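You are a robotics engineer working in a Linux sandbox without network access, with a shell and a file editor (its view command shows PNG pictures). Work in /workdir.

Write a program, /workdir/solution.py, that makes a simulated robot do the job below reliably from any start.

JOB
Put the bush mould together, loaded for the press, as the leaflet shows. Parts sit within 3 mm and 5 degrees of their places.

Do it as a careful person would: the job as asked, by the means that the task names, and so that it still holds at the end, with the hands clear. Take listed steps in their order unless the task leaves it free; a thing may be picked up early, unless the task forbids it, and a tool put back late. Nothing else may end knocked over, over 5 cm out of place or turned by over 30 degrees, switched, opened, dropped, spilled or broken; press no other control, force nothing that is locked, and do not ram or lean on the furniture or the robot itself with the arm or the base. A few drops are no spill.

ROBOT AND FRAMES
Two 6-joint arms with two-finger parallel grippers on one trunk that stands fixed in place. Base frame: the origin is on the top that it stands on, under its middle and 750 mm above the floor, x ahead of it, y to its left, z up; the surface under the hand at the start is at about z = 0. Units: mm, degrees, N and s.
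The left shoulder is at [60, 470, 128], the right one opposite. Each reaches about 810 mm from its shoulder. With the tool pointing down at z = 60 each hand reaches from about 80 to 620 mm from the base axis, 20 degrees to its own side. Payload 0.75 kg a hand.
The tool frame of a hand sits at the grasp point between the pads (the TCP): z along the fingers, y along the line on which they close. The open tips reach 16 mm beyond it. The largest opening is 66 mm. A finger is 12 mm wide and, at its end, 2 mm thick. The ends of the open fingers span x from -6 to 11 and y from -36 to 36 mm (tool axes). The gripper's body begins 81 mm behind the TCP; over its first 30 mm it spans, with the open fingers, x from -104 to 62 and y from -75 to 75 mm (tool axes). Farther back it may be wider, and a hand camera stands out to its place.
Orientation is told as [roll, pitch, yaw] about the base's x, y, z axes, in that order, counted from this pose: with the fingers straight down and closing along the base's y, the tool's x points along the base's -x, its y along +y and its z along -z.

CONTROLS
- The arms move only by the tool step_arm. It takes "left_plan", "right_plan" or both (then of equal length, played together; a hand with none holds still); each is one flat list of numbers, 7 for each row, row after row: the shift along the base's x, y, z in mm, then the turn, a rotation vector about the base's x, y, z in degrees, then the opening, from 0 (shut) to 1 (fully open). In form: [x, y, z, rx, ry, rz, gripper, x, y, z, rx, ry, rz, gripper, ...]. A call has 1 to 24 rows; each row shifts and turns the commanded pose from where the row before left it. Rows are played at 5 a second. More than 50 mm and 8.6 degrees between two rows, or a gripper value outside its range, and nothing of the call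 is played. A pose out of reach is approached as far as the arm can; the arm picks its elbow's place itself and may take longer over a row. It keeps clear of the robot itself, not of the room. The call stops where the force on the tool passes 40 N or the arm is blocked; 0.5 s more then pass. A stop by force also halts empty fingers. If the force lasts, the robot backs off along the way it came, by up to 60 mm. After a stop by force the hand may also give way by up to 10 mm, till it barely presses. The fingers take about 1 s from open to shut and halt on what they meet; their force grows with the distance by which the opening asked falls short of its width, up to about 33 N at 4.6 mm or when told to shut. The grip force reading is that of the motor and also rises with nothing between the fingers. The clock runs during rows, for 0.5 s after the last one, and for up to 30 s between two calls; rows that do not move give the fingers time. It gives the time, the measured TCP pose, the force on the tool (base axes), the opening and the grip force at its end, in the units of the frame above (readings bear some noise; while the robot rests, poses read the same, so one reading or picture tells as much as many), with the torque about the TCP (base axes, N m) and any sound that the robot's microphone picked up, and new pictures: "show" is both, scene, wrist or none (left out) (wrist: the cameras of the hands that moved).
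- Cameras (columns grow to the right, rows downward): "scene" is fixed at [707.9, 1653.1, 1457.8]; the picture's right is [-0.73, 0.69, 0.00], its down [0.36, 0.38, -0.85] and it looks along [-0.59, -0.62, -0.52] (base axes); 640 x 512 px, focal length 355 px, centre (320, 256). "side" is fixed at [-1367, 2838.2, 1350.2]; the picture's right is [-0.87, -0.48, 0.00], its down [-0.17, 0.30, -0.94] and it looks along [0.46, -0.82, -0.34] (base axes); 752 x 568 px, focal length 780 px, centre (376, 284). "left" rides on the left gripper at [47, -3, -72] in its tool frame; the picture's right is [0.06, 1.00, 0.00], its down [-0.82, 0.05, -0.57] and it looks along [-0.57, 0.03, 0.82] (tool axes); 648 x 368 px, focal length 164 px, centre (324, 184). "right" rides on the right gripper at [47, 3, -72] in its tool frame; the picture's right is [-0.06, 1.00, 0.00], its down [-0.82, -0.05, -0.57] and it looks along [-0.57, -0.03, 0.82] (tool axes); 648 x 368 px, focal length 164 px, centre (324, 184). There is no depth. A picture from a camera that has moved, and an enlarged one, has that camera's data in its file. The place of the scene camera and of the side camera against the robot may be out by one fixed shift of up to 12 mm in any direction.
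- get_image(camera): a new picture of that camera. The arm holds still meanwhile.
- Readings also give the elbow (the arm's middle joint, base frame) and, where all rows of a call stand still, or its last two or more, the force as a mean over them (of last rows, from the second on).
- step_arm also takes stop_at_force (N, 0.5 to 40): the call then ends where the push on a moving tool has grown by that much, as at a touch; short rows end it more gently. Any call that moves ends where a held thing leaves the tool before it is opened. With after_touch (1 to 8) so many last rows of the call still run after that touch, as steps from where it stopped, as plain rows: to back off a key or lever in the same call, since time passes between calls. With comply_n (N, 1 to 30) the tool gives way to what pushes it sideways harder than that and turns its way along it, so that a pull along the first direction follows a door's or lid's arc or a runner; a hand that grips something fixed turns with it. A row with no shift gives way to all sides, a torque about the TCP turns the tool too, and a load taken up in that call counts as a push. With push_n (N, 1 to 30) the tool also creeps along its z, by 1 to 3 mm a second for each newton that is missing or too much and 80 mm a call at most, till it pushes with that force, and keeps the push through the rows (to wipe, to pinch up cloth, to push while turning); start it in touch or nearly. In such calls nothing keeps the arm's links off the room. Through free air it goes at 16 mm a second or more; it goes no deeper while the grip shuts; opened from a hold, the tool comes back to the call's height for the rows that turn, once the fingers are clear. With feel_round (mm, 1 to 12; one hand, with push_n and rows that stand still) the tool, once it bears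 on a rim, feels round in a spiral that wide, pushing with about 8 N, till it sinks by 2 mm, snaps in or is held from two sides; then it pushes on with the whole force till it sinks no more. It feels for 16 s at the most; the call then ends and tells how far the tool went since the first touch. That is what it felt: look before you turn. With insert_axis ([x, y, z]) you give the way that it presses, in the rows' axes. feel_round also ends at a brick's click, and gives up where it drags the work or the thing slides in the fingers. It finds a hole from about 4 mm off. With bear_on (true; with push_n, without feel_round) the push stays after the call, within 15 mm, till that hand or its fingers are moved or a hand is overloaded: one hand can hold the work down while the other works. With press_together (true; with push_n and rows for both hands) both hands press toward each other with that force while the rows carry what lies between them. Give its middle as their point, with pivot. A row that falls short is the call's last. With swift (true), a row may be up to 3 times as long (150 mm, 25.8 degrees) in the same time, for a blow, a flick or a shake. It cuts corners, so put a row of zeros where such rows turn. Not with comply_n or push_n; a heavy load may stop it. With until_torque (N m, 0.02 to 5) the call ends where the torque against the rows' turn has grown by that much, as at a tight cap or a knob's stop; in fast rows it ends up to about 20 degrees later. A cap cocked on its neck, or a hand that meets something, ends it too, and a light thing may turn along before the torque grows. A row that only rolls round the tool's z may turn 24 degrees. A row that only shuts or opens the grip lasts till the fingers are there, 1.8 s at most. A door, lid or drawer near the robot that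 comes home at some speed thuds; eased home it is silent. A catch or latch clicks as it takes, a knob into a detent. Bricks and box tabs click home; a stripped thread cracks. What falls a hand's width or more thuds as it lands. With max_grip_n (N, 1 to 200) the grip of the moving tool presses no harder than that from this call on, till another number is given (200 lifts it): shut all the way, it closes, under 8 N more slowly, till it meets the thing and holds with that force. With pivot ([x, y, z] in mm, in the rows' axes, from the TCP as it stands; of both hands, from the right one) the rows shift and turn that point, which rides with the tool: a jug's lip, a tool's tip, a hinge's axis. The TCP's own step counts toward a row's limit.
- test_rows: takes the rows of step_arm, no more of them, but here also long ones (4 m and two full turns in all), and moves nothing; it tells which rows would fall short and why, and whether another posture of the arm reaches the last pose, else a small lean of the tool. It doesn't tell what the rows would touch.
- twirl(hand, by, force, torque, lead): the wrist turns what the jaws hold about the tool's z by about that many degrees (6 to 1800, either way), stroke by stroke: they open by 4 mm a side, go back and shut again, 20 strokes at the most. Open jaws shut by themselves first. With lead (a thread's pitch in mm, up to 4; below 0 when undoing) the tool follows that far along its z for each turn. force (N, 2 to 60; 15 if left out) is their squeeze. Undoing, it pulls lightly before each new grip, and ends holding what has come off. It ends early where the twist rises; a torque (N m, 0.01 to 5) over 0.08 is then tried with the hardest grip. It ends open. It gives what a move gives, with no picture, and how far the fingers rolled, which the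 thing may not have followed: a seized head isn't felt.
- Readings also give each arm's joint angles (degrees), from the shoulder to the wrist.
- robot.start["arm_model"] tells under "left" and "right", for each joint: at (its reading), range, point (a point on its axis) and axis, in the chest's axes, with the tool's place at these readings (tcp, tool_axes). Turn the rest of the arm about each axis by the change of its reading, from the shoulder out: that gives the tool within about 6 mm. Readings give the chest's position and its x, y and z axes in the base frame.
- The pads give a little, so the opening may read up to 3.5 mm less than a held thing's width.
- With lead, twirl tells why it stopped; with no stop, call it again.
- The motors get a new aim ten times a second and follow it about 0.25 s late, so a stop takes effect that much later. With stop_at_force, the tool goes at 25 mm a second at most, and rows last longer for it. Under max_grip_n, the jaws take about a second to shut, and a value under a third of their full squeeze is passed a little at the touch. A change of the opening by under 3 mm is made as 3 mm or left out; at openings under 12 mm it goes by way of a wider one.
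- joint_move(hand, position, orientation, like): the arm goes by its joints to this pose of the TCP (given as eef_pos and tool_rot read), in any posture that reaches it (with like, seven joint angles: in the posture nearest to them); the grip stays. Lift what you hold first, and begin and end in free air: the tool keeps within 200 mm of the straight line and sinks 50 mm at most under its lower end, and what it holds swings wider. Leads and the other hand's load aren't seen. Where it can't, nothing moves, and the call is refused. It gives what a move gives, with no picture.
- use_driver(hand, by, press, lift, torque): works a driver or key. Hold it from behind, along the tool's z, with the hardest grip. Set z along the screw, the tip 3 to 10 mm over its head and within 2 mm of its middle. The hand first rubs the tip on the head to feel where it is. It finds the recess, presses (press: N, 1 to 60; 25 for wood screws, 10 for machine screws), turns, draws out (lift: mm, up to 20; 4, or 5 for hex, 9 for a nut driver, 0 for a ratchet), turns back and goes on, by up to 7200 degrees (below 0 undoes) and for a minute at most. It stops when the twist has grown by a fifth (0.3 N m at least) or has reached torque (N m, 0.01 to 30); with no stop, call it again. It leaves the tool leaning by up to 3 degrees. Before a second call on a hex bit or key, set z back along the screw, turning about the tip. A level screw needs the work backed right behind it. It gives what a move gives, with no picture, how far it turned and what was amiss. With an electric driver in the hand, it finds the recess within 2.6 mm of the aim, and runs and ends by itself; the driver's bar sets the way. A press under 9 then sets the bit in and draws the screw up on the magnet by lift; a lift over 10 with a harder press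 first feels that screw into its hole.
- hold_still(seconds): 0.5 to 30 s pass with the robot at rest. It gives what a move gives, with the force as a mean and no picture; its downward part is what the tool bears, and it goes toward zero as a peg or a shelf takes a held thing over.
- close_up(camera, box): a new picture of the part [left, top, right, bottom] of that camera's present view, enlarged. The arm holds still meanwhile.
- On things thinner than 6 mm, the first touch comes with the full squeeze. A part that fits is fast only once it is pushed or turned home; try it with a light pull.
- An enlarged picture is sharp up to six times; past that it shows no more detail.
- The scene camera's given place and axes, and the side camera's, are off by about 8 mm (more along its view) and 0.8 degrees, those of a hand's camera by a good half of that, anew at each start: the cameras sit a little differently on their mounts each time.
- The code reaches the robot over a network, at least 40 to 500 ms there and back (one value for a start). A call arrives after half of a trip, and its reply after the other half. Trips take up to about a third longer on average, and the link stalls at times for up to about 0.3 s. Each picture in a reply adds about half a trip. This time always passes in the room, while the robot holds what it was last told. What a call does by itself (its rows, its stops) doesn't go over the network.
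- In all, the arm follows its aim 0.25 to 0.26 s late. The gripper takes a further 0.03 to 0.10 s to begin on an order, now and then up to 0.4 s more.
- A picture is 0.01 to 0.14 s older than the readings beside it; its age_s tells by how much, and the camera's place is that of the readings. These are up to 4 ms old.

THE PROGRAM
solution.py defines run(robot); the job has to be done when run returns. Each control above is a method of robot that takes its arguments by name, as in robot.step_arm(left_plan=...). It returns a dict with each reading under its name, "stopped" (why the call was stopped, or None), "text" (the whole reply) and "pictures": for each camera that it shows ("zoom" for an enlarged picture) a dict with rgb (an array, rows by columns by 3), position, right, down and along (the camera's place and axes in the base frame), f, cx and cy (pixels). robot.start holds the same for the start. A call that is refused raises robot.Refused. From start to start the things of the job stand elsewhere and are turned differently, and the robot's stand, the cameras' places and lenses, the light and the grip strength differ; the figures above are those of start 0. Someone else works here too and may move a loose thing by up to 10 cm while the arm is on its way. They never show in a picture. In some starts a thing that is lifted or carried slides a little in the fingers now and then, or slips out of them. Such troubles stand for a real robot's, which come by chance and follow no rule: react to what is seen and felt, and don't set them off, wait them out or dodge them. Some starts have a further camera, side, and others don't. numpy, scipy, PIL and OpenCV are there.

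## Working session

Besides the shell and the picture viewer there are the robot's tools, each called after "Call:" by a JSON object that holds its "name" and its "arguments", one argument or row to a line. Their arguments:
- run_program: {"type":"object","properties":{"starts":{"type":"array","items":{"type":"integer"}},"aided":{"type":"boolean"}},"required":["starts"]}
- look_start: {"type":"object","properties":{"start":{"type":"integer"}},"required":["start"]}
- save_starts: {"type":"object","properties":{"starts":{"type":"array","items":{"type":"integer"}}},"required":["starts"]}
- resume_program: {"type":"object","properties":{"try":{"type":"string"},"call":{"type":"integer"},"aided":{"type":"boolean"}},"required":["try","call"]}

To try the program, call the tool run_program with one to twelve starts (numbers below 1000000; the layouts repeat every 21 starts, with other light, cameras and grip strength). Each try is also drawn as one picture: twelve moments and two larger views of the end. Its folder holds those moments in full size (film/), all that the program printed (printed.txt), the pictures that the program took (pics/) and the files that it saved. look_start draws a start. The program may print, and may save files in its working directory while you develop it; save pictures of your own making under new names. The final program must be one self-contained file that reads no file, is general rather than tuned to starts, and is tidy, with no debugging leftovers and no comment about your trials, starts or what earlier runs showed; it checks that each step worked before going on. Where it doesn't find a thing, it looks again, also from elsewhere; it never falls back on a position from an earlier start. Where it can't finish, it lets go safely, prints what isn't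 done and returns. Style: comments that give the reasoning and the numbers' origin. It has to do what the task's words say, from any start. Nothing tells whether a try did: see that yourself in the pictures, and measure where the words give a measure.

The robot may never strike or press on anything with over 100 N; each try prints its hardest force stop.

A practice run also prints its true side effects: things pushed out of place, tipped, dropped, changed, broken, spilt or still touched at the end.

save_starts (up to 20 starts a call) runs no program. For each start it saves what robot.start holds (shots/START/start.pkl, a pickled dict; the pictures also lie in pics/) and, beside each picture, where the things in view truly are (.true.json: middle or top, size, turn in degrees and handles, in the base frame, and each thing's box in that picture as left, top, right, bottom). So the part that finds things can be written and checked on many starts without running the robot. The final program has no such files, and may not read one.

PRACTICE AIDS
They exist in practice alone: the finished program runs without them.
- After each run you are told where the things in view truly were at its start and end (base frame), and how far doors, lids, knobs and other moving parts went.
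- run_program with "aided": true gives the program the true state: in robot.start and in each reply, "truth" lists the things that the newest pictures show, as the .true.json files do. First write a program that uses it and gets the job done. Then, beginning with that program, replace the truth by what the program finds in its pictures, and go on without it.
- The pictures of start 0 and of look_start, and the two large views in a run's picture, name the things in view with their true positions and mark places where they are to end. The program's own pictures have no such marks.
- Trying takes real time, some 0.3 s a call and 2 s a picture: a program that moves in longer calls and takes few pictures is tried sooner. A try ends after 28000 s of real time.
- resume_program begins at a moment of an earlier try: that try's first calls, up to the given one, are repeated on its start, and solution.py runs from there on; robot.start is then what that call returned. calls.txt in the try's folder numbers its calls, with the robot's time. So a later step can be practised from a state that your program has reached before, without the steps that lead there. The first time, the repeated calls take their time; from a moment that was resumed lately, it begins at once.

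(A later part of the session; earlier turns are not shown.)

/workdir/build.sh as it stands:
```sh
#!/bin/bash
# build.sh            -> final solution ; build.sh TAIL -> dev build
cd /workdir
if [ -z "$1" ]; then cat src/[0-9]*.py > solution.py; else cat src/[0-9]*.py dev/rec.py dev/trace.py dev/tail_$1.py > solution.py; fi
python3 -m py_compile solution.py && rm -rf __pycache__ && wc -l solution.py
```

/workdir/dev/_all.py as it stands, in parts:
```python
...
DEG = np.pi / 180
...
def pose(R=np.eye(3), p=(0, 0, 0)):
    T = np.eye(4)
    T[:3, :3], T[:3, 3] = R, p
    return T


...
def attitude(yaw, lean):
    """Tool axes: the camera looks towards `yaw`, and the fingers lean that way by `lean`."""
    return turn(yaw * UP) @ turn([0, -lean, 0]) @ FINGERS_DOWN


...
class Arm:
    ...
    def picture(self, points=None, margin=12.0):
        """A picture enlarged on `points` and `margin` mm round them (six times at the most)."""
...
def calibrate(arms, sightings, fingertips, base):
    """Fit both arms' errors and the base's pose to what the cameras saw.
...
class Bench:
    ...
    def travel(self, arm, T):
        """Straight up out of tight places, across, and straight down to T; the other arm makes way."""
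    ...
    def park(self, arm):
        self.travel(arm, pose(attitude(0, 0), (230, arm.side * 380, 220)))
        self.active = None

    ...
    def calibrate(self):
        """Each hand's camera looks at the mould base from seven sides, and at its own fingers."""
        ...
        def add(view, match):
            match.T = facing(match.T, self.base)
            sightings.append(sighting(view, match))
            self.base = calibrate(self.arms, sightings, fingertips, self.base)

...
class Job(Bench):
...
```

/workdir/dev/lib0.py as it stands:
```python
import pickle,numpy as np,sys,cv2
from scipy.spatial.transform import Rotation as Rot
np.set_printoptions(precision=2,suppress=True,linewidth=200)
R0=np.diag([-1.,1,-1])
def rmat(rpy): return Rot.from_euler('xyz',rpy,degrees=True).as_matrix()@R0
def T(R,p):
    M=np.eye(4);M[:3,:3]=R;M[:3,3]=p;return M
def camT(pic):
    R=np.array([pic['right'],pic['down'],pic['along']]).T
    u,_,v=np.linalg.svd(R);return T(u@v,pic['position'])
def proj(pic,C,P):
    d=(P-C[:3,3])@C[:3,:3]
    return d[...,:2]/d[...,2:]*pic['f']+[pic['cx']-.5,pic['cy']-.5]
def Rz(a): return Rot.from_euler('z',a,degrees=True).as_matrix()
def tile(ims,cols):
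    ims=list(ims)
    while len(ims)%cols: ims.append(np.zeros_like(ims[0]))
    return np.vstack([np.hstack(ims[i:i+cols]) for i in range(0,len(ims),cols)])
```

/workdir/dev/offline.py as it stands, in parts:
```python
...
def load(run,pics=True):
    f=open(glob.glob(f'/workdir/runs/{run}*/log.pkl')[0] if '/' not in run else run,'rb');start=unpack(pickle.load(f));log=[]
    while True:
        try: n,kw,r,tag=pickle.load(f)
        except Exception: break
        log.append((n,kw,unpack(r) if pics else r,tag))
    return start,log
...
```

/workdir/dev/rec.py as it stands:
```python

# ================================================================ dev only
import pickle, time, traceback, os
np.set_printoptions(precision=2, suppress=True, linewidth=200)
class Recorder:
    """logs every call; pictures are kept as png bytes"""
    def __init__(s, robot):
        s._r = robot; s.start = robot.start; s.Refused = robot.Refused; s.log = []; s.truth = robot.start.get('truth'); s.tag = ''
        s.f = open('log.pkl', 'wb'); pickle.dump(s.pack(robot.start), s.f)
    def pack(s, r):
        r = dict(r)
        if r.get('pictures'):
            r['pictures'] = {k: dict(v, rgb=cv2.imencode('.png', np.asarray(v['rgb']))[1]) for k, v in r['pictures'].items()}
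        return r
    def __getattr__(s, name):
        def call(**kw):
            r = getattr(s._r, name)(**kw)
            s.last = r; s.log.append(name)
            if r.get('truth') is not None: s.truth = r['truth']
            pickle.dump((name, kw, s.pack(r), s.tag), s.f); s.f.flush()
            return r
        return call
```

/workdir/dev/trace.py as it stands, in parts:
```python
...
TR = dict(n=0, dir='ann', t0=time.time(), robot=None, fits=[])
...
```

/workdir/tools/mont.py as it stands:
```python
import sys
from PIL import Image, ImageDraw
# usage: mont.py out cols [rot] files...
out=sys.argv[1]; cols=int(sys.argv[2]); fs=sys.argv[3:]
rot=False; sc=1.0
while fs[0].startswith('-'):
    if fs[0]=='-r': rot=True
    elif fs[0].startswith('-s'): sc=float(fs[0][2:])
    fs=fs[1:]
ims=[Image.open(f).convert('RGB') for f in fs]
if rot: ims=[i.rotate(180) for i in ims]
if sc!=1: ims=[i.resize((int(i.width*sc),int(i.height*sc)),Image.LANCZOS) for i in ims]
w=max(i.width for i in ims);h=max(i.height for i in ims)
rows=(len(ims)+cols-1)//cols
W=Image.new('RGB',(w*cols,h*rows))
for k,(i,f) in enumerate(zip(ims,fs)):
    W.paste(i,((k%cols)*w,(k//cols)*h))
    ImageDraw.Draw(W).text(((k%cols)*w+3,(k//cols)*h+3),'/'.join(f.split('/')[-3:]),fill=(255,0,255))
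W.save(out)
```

View /tmp/v.png

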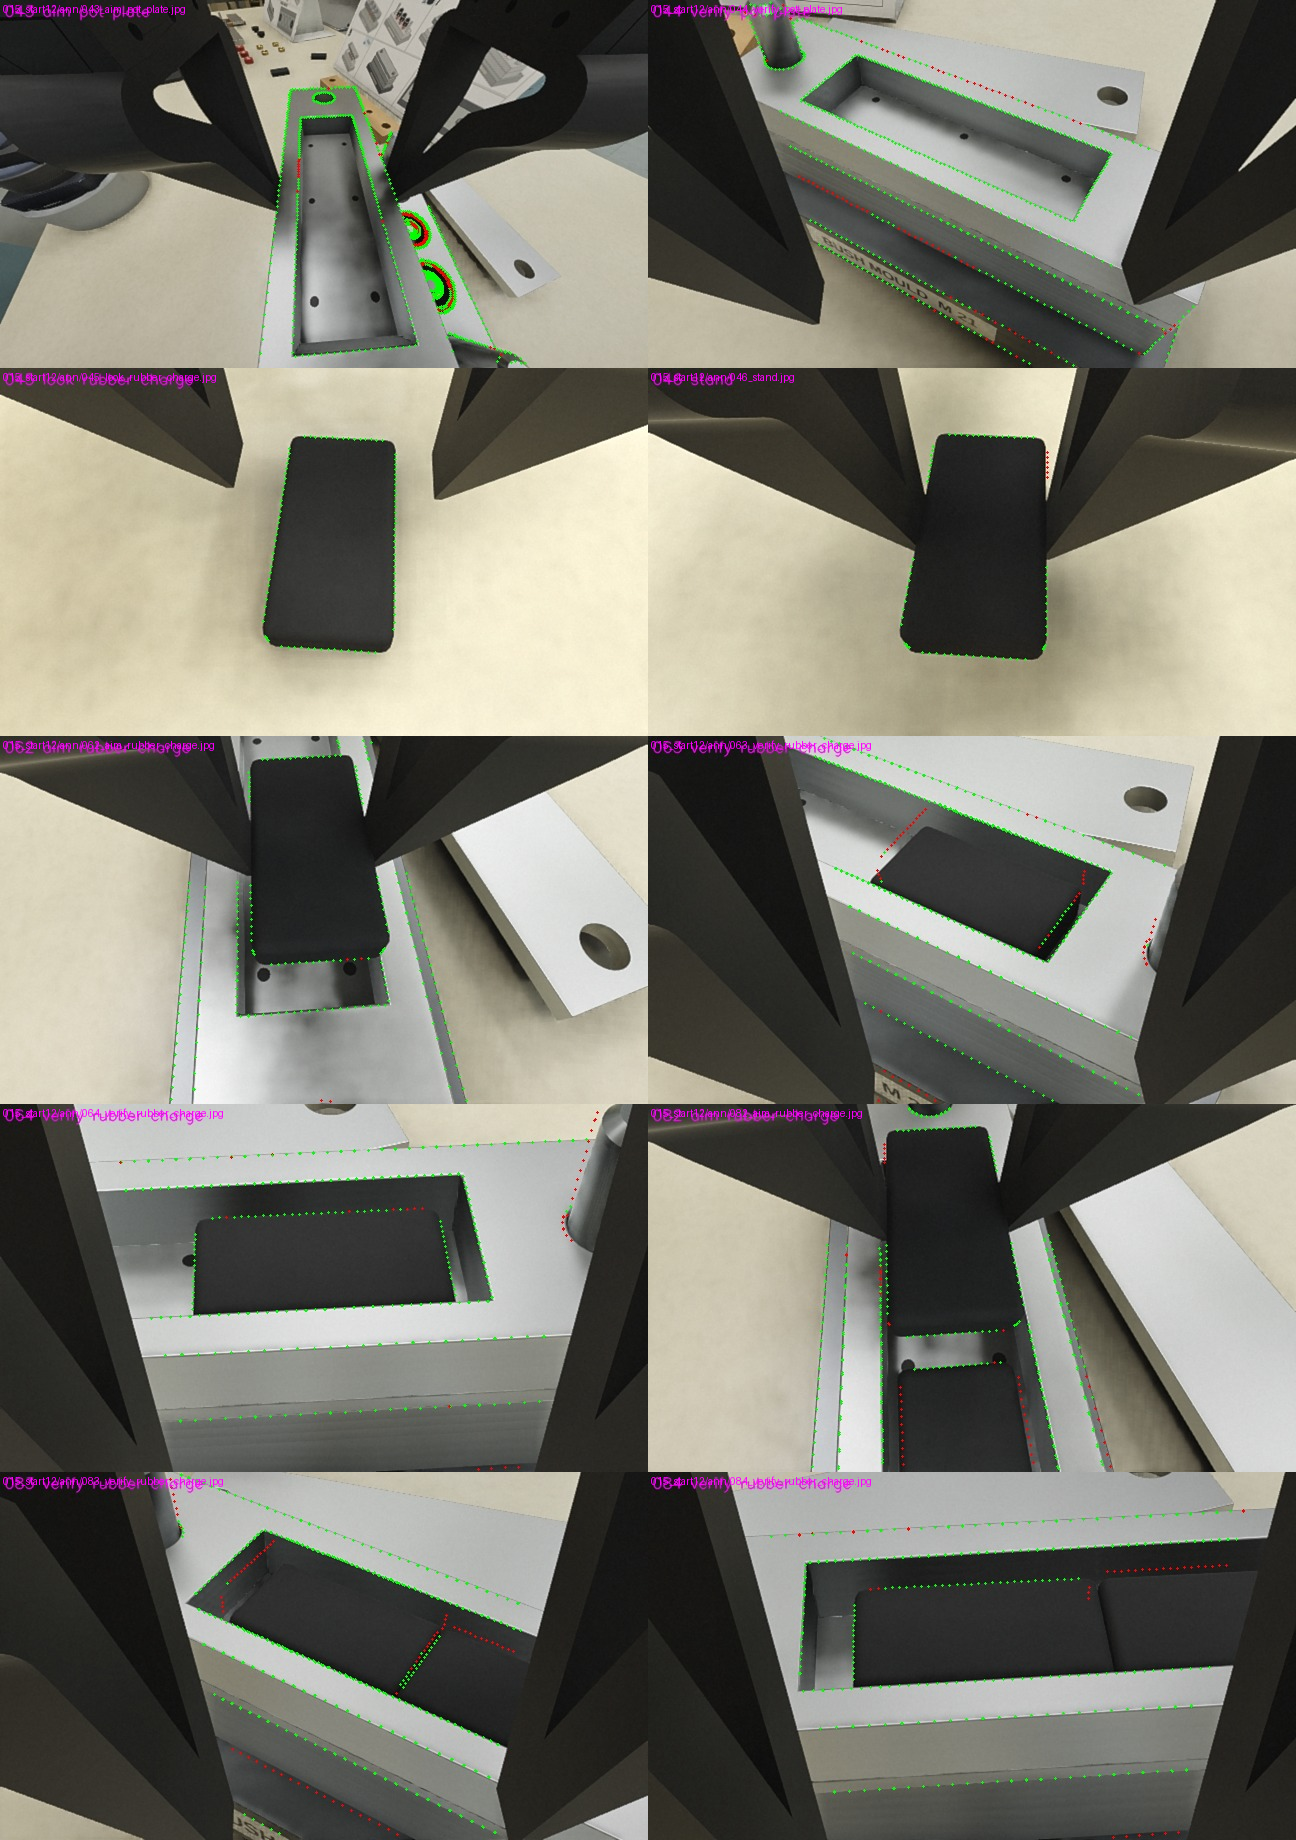

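```bash
cd /workdir; python3 - <<'E'
import json,glob
for s in (0,3):
  seen=set()
  for f in glob.glob(f'shots/{s}/pics/*.true.json'):
    d=json.load(open(f))
    if not seen: print([k for k in d])
    for t in d['things']:
        if t['name'] not in seen: seen.add(t['name']);print(t)
E
grep -n "27" dev/an*.py dev/t*.py dev/fit0.py | head -20; ls runs/00[2-7]*/pics | head -80
```

```text
['time_s', 'things']
{'name': 'mould base', 'centre': [268.0, -50.0, 12.0], 'size': [220.0, 90.0, 24.0], 'yaw': -80.0, 'tilt': 0, 'foot_top_z': [0.0, 24.0], 'box': [357, 297, 390, 321]}
{'name': 'guide pin', 'centre': [410.0, 88.0, 50.0], 'size': [16.0, 16.0, 87.0], 'yaw': -94.0, 'tilt': 0, 'foot_top_z': [6.0, 93.0], 'box': [328, 296, 332, 312]}
{'name': 'core pin', 'centre': [470.0, -133.0, 20.0], 'size': [12.0, 12.0, 40.0], 'yaw': -92.0, 'tilt': 0, 'foot_top_z': [0.0, 41.0]}
{'name': 'inner tube', 'centre': [340.0, 299.0, 12.0], 'size': [19.0, 19.0, 24.0], 'yaw': -71.0, 'tilt': 0, 'foot_top_z': [0.0, 24.0]}
{'name': 'outer shell', 'centre': [485.0, 271.0, 12.0], 'size': [36.0, 36.0, 24.0], 'yaw': -179.0, 'tilt': 0, 'foot_top_z': [0.0, 24.0], 'box': [289, 320, 298, 328]}
{'name': 'cavity plate', 'centre': [136.0, -80.0, 12.0], 'size': [204.0, 56.0, 24.0], 'yaw': -77.0, 'tilt': 0, 'foot_top_z': [0.0, 24.0], 'box': [390, 301, 413, 324]}
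{'name': 'pot plate', 'centre': [337.0, -285.0, 10.0], 'size': [204.0, 56.0, 20.0], 'yaw': -90.0, 'tilt': 0, 'foot_top_z': [0.0, 20.0], 'box': [369, 282, 399, 299]}
{'name': 'rubber charge', 'centre': [354.0, 251.0, 6.0], 'size': [52.0, 29.0, 12.0], 'yaw': 177.0, 'tilt': 0, 'foot_top_z': [0.0, 12.0], 'box': [315, 326, 328, 333]}
{'name': 'plunger plate', 'centre': [439.0, -367.0, 11.0], 'size': [204.0, 56.0, 22.0], 'yaw': 101.0, 'tilt': 0, 'foot_top_z': [0.0, 22.0], 'box': [362, 274, 386, 290]}
['time_s', 'things']
{'name': 'mould base', 'centre': [307.0, -39.0, 12.0], 'size': [220.0, 90.0, 24.0], 'yaw': -80.0, 'tilt': 0, 'foot_top_z': [0.0, 24.0], 'box': [170, 390, 231, 429]}
{'name': 'guide pin', 'centre': [415.0, 74.0, 50.0], 'size': [16.0, 16.0, 87.0], 'yaw': -90.0, 'tilt': 0, 'foot_top_z': [6.0, 93.0], 'box': [184, 421, 193, 440]}
{'name': 'core pin', 'centre': [278.0, 242.0, 20.0], 'size': [12.0, 12.0, 40.0], 'yaw': -14.0, 'tilt': 0, 'foot_top_z': [0.0, 41.0], 'box': [250, 434, 255, 444]}
{'name': 'inner tube', 'centre': [395.0, 128.0, 12.0], 'size': [19.0, 19.0, 24.0], 'yaw': 54.0, 'tilt': 0, 'foot_top_z': [0.0, 24.0], 'box': [201, 439, 208, 448]}
{'name': 'outer shell', 'centre': [324.0, 161.0, 12.0], 'size': [36.0, 36.0, 24.0], 'yaw': 5.0, 'tilt': 0, 'foot_top_z': [0.0, 24.0], 'box': [222, 431, 233, 443]}
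{'name': 'cavity plate', 'centre': [130.0, -224.0, 12.0], 'size': [204.0, 56.0, 24.0], 'yaw': -175.0, 'tilt': 0, 'foot_top_z': [0.0, 24.0], 'box': [190, 351, 238, 384]}
{'name': 'pot plate', 'centre': [338.0, -404.0, 10.0], 'size': [204.0, 56.0, 20.0], 'yaw': 88.0, 'tilt': 0, 'foot_top_z': [0.0, 20.0], 'box': [128, 359, 164, 389]}
{'name': 'rubber charge', 'centre': [347.0, 287.0, 6.0], 'size': [52.0, 29.0, 12.0], 'yaw': 108.0, 'tilt': 0, 'foot_top_z': [0.0, 12.0], 'box': [235, 454, 253, 467]}
dev/t4c.py:13:    for lean in(17,20,23,27):
runs/002_start0/pics:
000_left.json
000_left.png
000_right.json
000_right.png
000_scene.json
000_scene.png
000_side.json
000_side.png
001_zoom.json
001_zoom.png
002_zoom.json
002_zoom.png
003_zoom.json
003_zoom.png
004_zoom.json
004_zoom.png
005_left.json
005_left.png
005_right.json
005_right.png
006_left.json
006_left.png

runs/003_start0/pics:
000_left.json
000_left.png
000_right.json
000_right.png
000_scene.json
000_scene.png
000_side.json
000_side.png
002_left.json
002_left.png
003_zoom.json
003_zoom.png
004_zoom.json
004_zoom.png
006_zoom.json
006_zoom.png
007_zoom.json
007_zoom.png
008_zoom.json
008_zoom.png
009_left.json
009_left.png
010_zoom.json
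010_zoom.png

runs/004_start0/pics:
000_left.json
000_left.png
000_right.json
000_right.png
000_scene.json
000_scene.png
000_side.json
000_side.png
002_left.json
002_left.png
003_zoom.json
003_zoom.png
004_zoom.json
004_zoom.png
005_zoom.json
005_zoom.png
006_left.json
006_left.png
008_zoom.json
008_zoom.png
009_zoom.json
009_zoom.png
010_zoom.json
010_zoom.png
011_zoom.json
011_zoom.png
012_left.json
012_left.png
013_zoom.json
```

View /workdir/runs/015_start12/film.png

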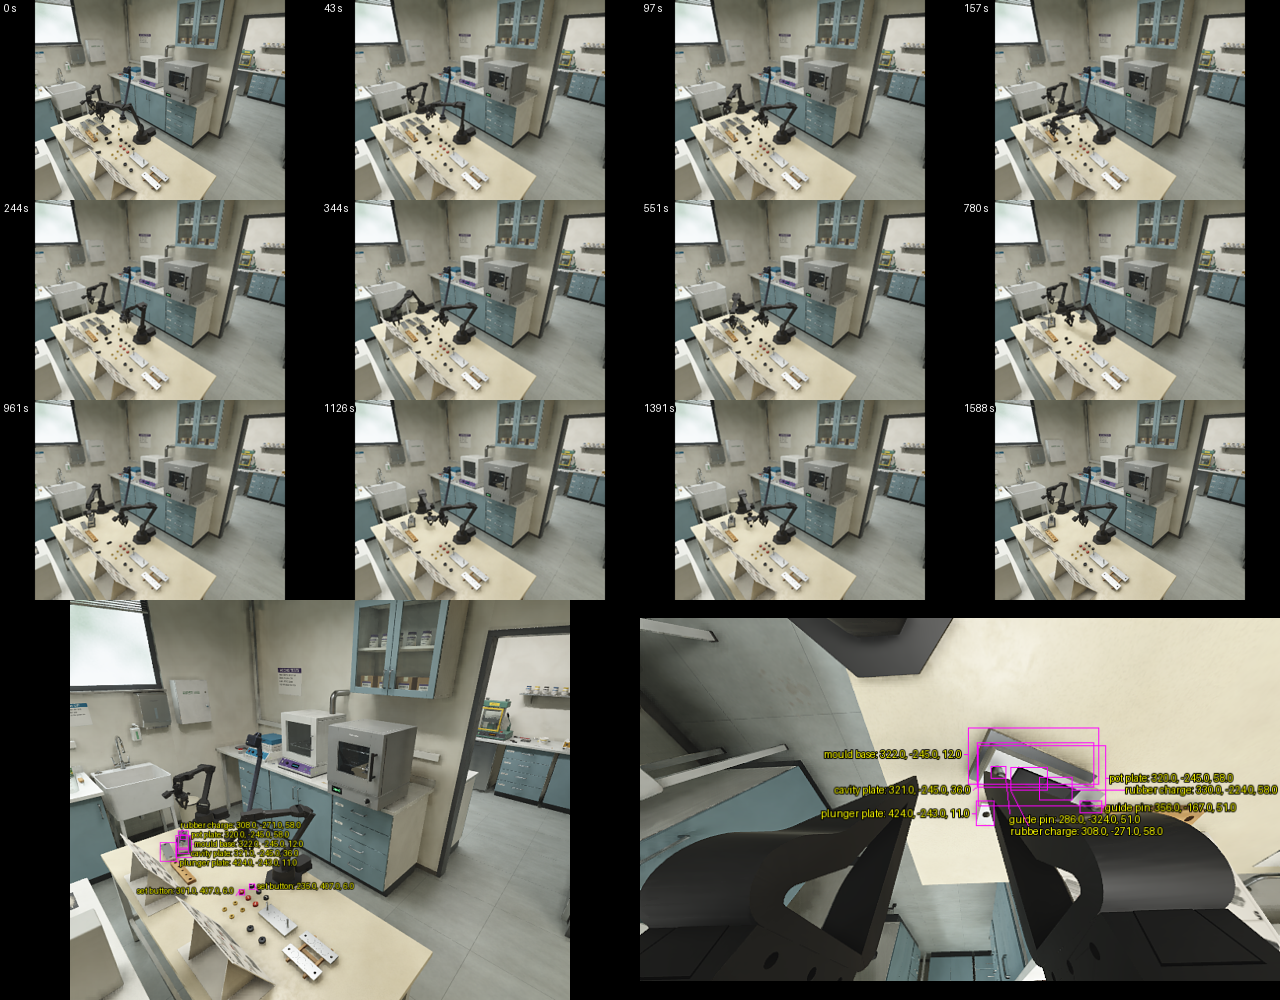

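```bash
cd /workdir; ls runs/00[2-4]*/ /tmp/*.png 2>/dev/null | head -60; python3 tools/mont.py /tmp/v.png 4 runs/003_start0/pics/*zoom.png runs/004_start0/pics/*zoom.png; python3 -c "
import cv2;im=cv2.imread('/tmp/v.png');print(im.shape);cv2.imwrite('/tmp/v.png',cv2.resize(im,None,fx=.6,fy=.6,interpolation=cv2.INTER_AREA))"
```

```text
/tmp/m.png
/tmp/s_008_start0.png
/tmp/s_008_start2.png
/tmp/s_010_start5.png
/tmp/v.png
/tmp/v2.png

runs/002_start0/:
calls.txt
film
film.png
pics
printed.txt
solution.py
z_l.png
z_r.png
z_scene.png
z_side.png

runs/003_start0/:
calls.txt
film
film.png
pics
printed.txt
solution.py

runs/004_start0/:
a0.png
a1.png
a2.png
b0.png
b1.png
b2.png
b3.png
b4.png
b5.png
c0.png
c1.png
c2.png
calls.txt
d0.png
d1.png
d2.png
e0.png
e1.png
f0.png
f1.png
f2.png
film
film.png
pics
printed.txt
solution.py
(3976, 3008, 3)
```

View /tmp/v.png

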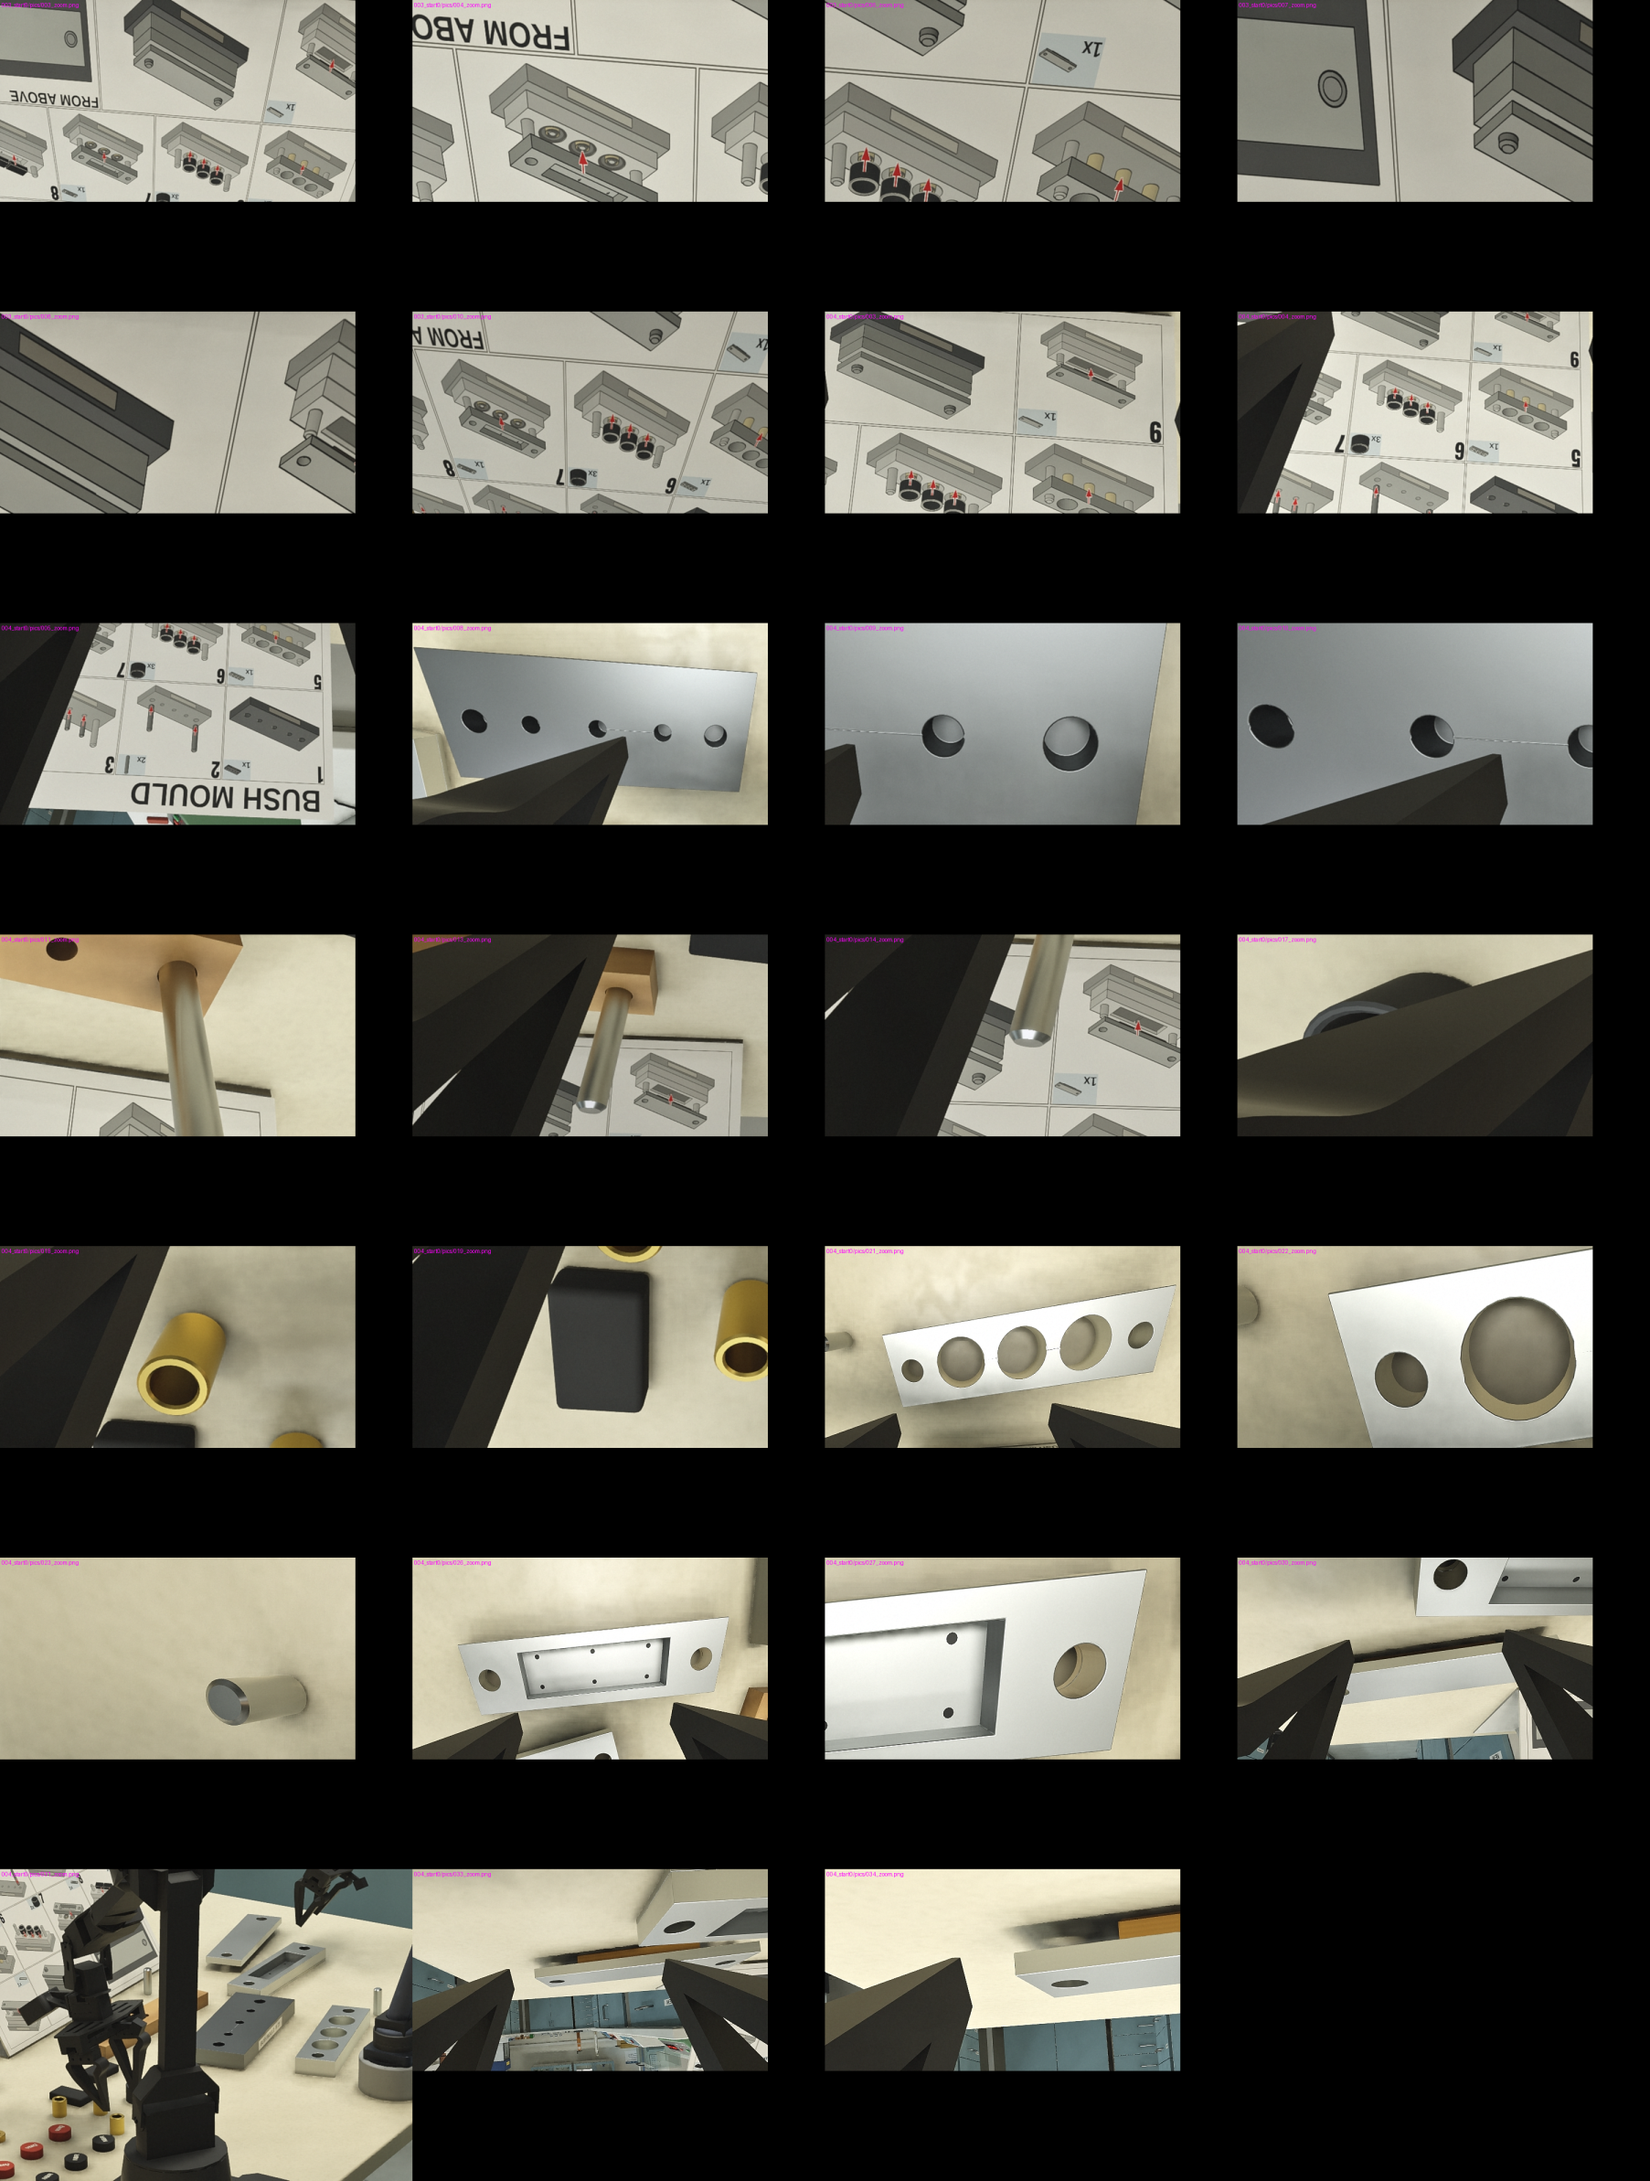

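```bash
cd /workdir; ls runs/005_start1/pics runs/006_start1/pics runs/006_start3/pics | tr '\n' ' ' | cut -c1-1500; python3 tools/mont.py /tmp/v.png 4 runs/005_start[13]/pics/*zoom.png runs/006_start[13]/pics/*zoom.png; python3 -c "
import cv2;im=cv2.imread('/tmp/v.png');print(im.shape);cv2.imwrite('/tmp/v.png',cv2.resize(im,None,fx=.4,fy=.4,interpolation=cv2.INTER_AREA))"
```

```text
runs/005_start1/pics: 000_left.json 000_left.png 000_right.json 000_right.png 000_scene.json 000_scene.png 000_side.json 000_side.png 004_zoom.json 004_zoom.png 006_zoom.json 006_zoom.png 008_zoom.json 008_zoom.png 011_zoom.json 011_zoom.png 013_zoom.json 013_zoom.png 015_zoom.json 015_zoom.png 018_zoom.json 018_zoom.png 020_zoom.json 020_zoom.png 022_zoom.json 022_zoom.png 025_zoom.json 025_zoom.png 027_zoom.json 027_zoom.png 029_zoom.json 029_zoom.png 032_zoom.json 032_zoom.png 034_zoom.json 034_zoom.png 036_zoom.json 036_zoom.png 039_zoom.json 039_zoom.png 041_zoom.json 041_zoom.png 043_zoom.json 043_zoom.png 046_zoom.json 046_zoom.png 048_zoom.json 048_zoom.png 050_zoom.json 050_zoom.png 053_zoom.json 053_zoom.png 115_zoom.json 115_zoom.png 117_zoom.json 117_zoom.png 120_zoom.json 120_zoom.png 122_zoom.json 122_zoom.png 124_zoom.json 124_zoom.png 127_zoom.json 127_zoom.png 129_zoom.json 129_zoom.png 131_zoom.json 131_zoom.png 133_zoom.json 133_zoom.png 136_zoom.json 136_zoom.png 138_zoom.json 138_zoom.png 140_zoom.json 140_zoom.png 142_zoom.json 142_zoom.png 145_zoom.json 145_zoom.png 147_zoom.json 147_zoom.png 149_zoom.json 149_zoom.png 151_zoom.json 151_zoom.png 154_zoom.json 154_zoom.png 156_zoom.json 156_zoom.png 158_zoom.json 158_zoom.png 160_zoom.json 160_zoom.png 163_zoom.json 163_zoom.png  runs/006_start1/pics: 000_left.json 000_left.png 000_right.json 000_right.png 000_scene.json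 000_scene.png 000_side.json 000_side.png 005_zoom.json 005_zoom.png 008_zoom.json 00
(10672, 2592, 3)
```

View /tmp/v.png

```text
read_image /tmp/v.png failed: ret.returncode=1, ret.stderr=b'convert: the picture is 1037x4269 pixels; each side may be at most 4096\n'
```

```bash
cd /workdir; cat > dev/tail_leaf.py <<'E'
def run(robot):
    robot = TR['robot'] = Recorder(robot); TR['t0'] = time.time()
    job = Job(robot); job.calibrate(); robot.tag = 'x'
    L, Rr = job.arms
    job.floor = 95
    def shot(arm, eye, yaw, lean, pts, margin):
        R = attitude(yaw * DEG, lean * DEG); T = pose(R, np.array(eye) - R @ arm.mount[:3, 3])
        try:
            job.travel(arm, T); arm.picture(); 
            for p in pts: arm.picture(np.array([p], float), margin)
        except Trouble as e: print(e)
    shot(Rr, (410, -190, 215), -4, 12, [(555, -190, 112), (555, -190, 130), (520, -170, 50)], 55)
    shot(Rr, (425, -170, 225), -4, 20, [(555, -190, 120)], 45)
    shot(Rr, (410, 100, 215), -4, 12, [(535, 115, 50)], 55)
    shot(Rr, (20, -260, 230), 90, 15, [(0, 0, 60)], 110)
    shot(Rr, (250, -60, 230), 165, 15, [(0, 0, 60)], 110)
    shot(L, (20, 260, 230), -90, 15, [(0, 0, 60)], 110)
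    shot(L, (100, 250, 260), -110, 35, [(0, 0, 160)], 150)
    shot(L, (260, 300, 230), 140, 15, [(60, 470, 60)], 130)
    for a in job.arms: job.park(a)
E
./build.sh leaf
```

```text
1829 solution.py
```

Call:
{"name": "run_program", "arguments": {
  "starts": [0],
  "aided": true
}}

```text
start 0: the program ran to its end; ended at 124 s after 66 calls; force stops 0; side effects: none; picture: runs/016_start0/film.png
truly, at the start (base frame, mm): mould base middle [268.0, -50.0, 12.0], turned -80.0 degrees; guide pin middle [410.0, 88.0, 50.0], turned -94.0 degrees; guide pin middle [396.0, -119.0, 50.0], turned -94.0 degrees; core pin middle [470.0, -133.0, 20.0], turned -92.0 degrees; inner tube middle [340.0, 299.0, 12.0], turned -71.0 degrees; outer shell middle [485.0, 271.0, 12.0], turned -179.0 degrees; inner tube middle [297.0, 267.0, 12.0], turned -11.0 degrees; outer shell middle [276.0, 205.0, 12.0], turned 104.0 degrees; core pin middle [139.0, -224.0, 20.0], turned 111.0 degrees; inner tube middle [245.0, 309.0, 12.0], turned 106.0 degrees; outer shell middle [151.0, 333.0, 12.0], turned 77.0 degrees; cavity plate middle [136.0, -80.0, 12.0], turned -77.0 degrees; pot plate middle [337.0, -285.0, 10.0], turned -90.0 degrees; rubber charge middle [354.0, 251.0, 6.0], turned 177.0 degrees; rubber charge middle [366.0, 162.0, 6.0], turned -98.0 degrees; plunger plate middle [439.0, -367.0, 11.0], turned 101.0 degrees
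truly, at the end (base frame, mm): mould base middle [268.0, -50.0, 12.0], turned -80.0 degrees; guide pin middle [410.0, 88.0, 50.0], turned -94.0 degrees; guide pin middle [396.0, -119.0, 50.0], turned -94.0 degrees; core pin middle [470.0, -133.0, 20.0], turned -92.0 degrees; outer shell middle [485.0, 271.0, 12.0], turned -179.0 degrees; core pin middle [460.0, -8.0, 20.0], turned 69.0 degrees; outer shell middle [276.0, 205.0, 12.0], turned 104.0 degrees; core pin middle [139.0, -224.0, 20.0], turned 111.0 degrees; inner tube middle [245.0, 309.0, 12.0], turned 106.0 degrees; outer shell middle [151.0, 333.0, 12.0], turned 77.0 degrees; cavity plate middle [136.0, -80.0, 12.0], turned -77.0 degrees; pot plate middle [337.0, -285.0, 10.0], turned -90.0 degrees; rubber charge middle [354.0, 251.0, 6.0], turned 177.0 degrees; rubber charge middle [366.0, 162.0, 6.0], turned -98.0 degrees; plunger plate middle [439.0, -367.0, 11.0], turned 101.0 degrees; set button middle [235.0, 357.0, 6.0], turned -40.0 degrees
[  41   70s] calibrated [264.9 -49.5] -80.6 [[1.0, 0.2, -0.3, -1.6, -1.0, 0.7, 0.0, 0.2, -0.6, 3.5, -1.9, 1.4, 0.0, 0.2, -0.1, -1.3, 1.8, 0.6], [-1.7, 0.0, -0.6, 3.9, 3.3, -0.5, -0.6, 0.0, 0.1, -1.3, -5.6, -2.2, 0.4, 0.3, -0.1, 1.3, -1.8, -0.3]]
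[  49   77s]   ! travel a pose is out of the right arm's reach 
a pose is out of the right arm's reach
[  63   96s]   ! travel a pose is out of the left arm's reach 
a pose is out of the left arm's reach
```

```bash
cd /workdir; ls runs/016_start0/pics/*.png | tail -15; python3 - <<'E'
import cv2,glob,numpy as np
fs=sorted(glob.glob('runs/016_start0/pics/*.png'))[-14:]
ims=[cv2.putText(cv2.imread(f)[::-1,::-1].copy(),f[-14:],(4,16),0,.5,(255,0,255)) for f in fs]
while len(ims)%3: ims.append(ims[0]*0)
cv2.imwrite('/tmp/v.png',np.vstack([np.hstack(ims[i:i+3]) for i in range(0,len(ims),3)]))
E
```

```text
runs/016_start0/pics/053_zoom.png
runs/016_start0/pics/056_right.png
runs/016_start0/pics/057_zoom.png
runs/016_start0/pics/058_zoom.png
runs/016_start0/pics/059_zoom.png
runs/016_start0/pics/061_right.png
runs/016_start0/pics/062_zoom.png
runs/016_start0/pics/065_right.png
runs/016_start0/pics/066_zoom.png
runs/016_start0/pics/069_right.png
runs/016_start0/pics/070_zoom.png
runs/016_start0/pics/075_left.png
runs/016_start0/pics/076_zoom.png
runs/016_start0/pics/079_left.png
runs/016_start0/pics/080_zoom.png
```

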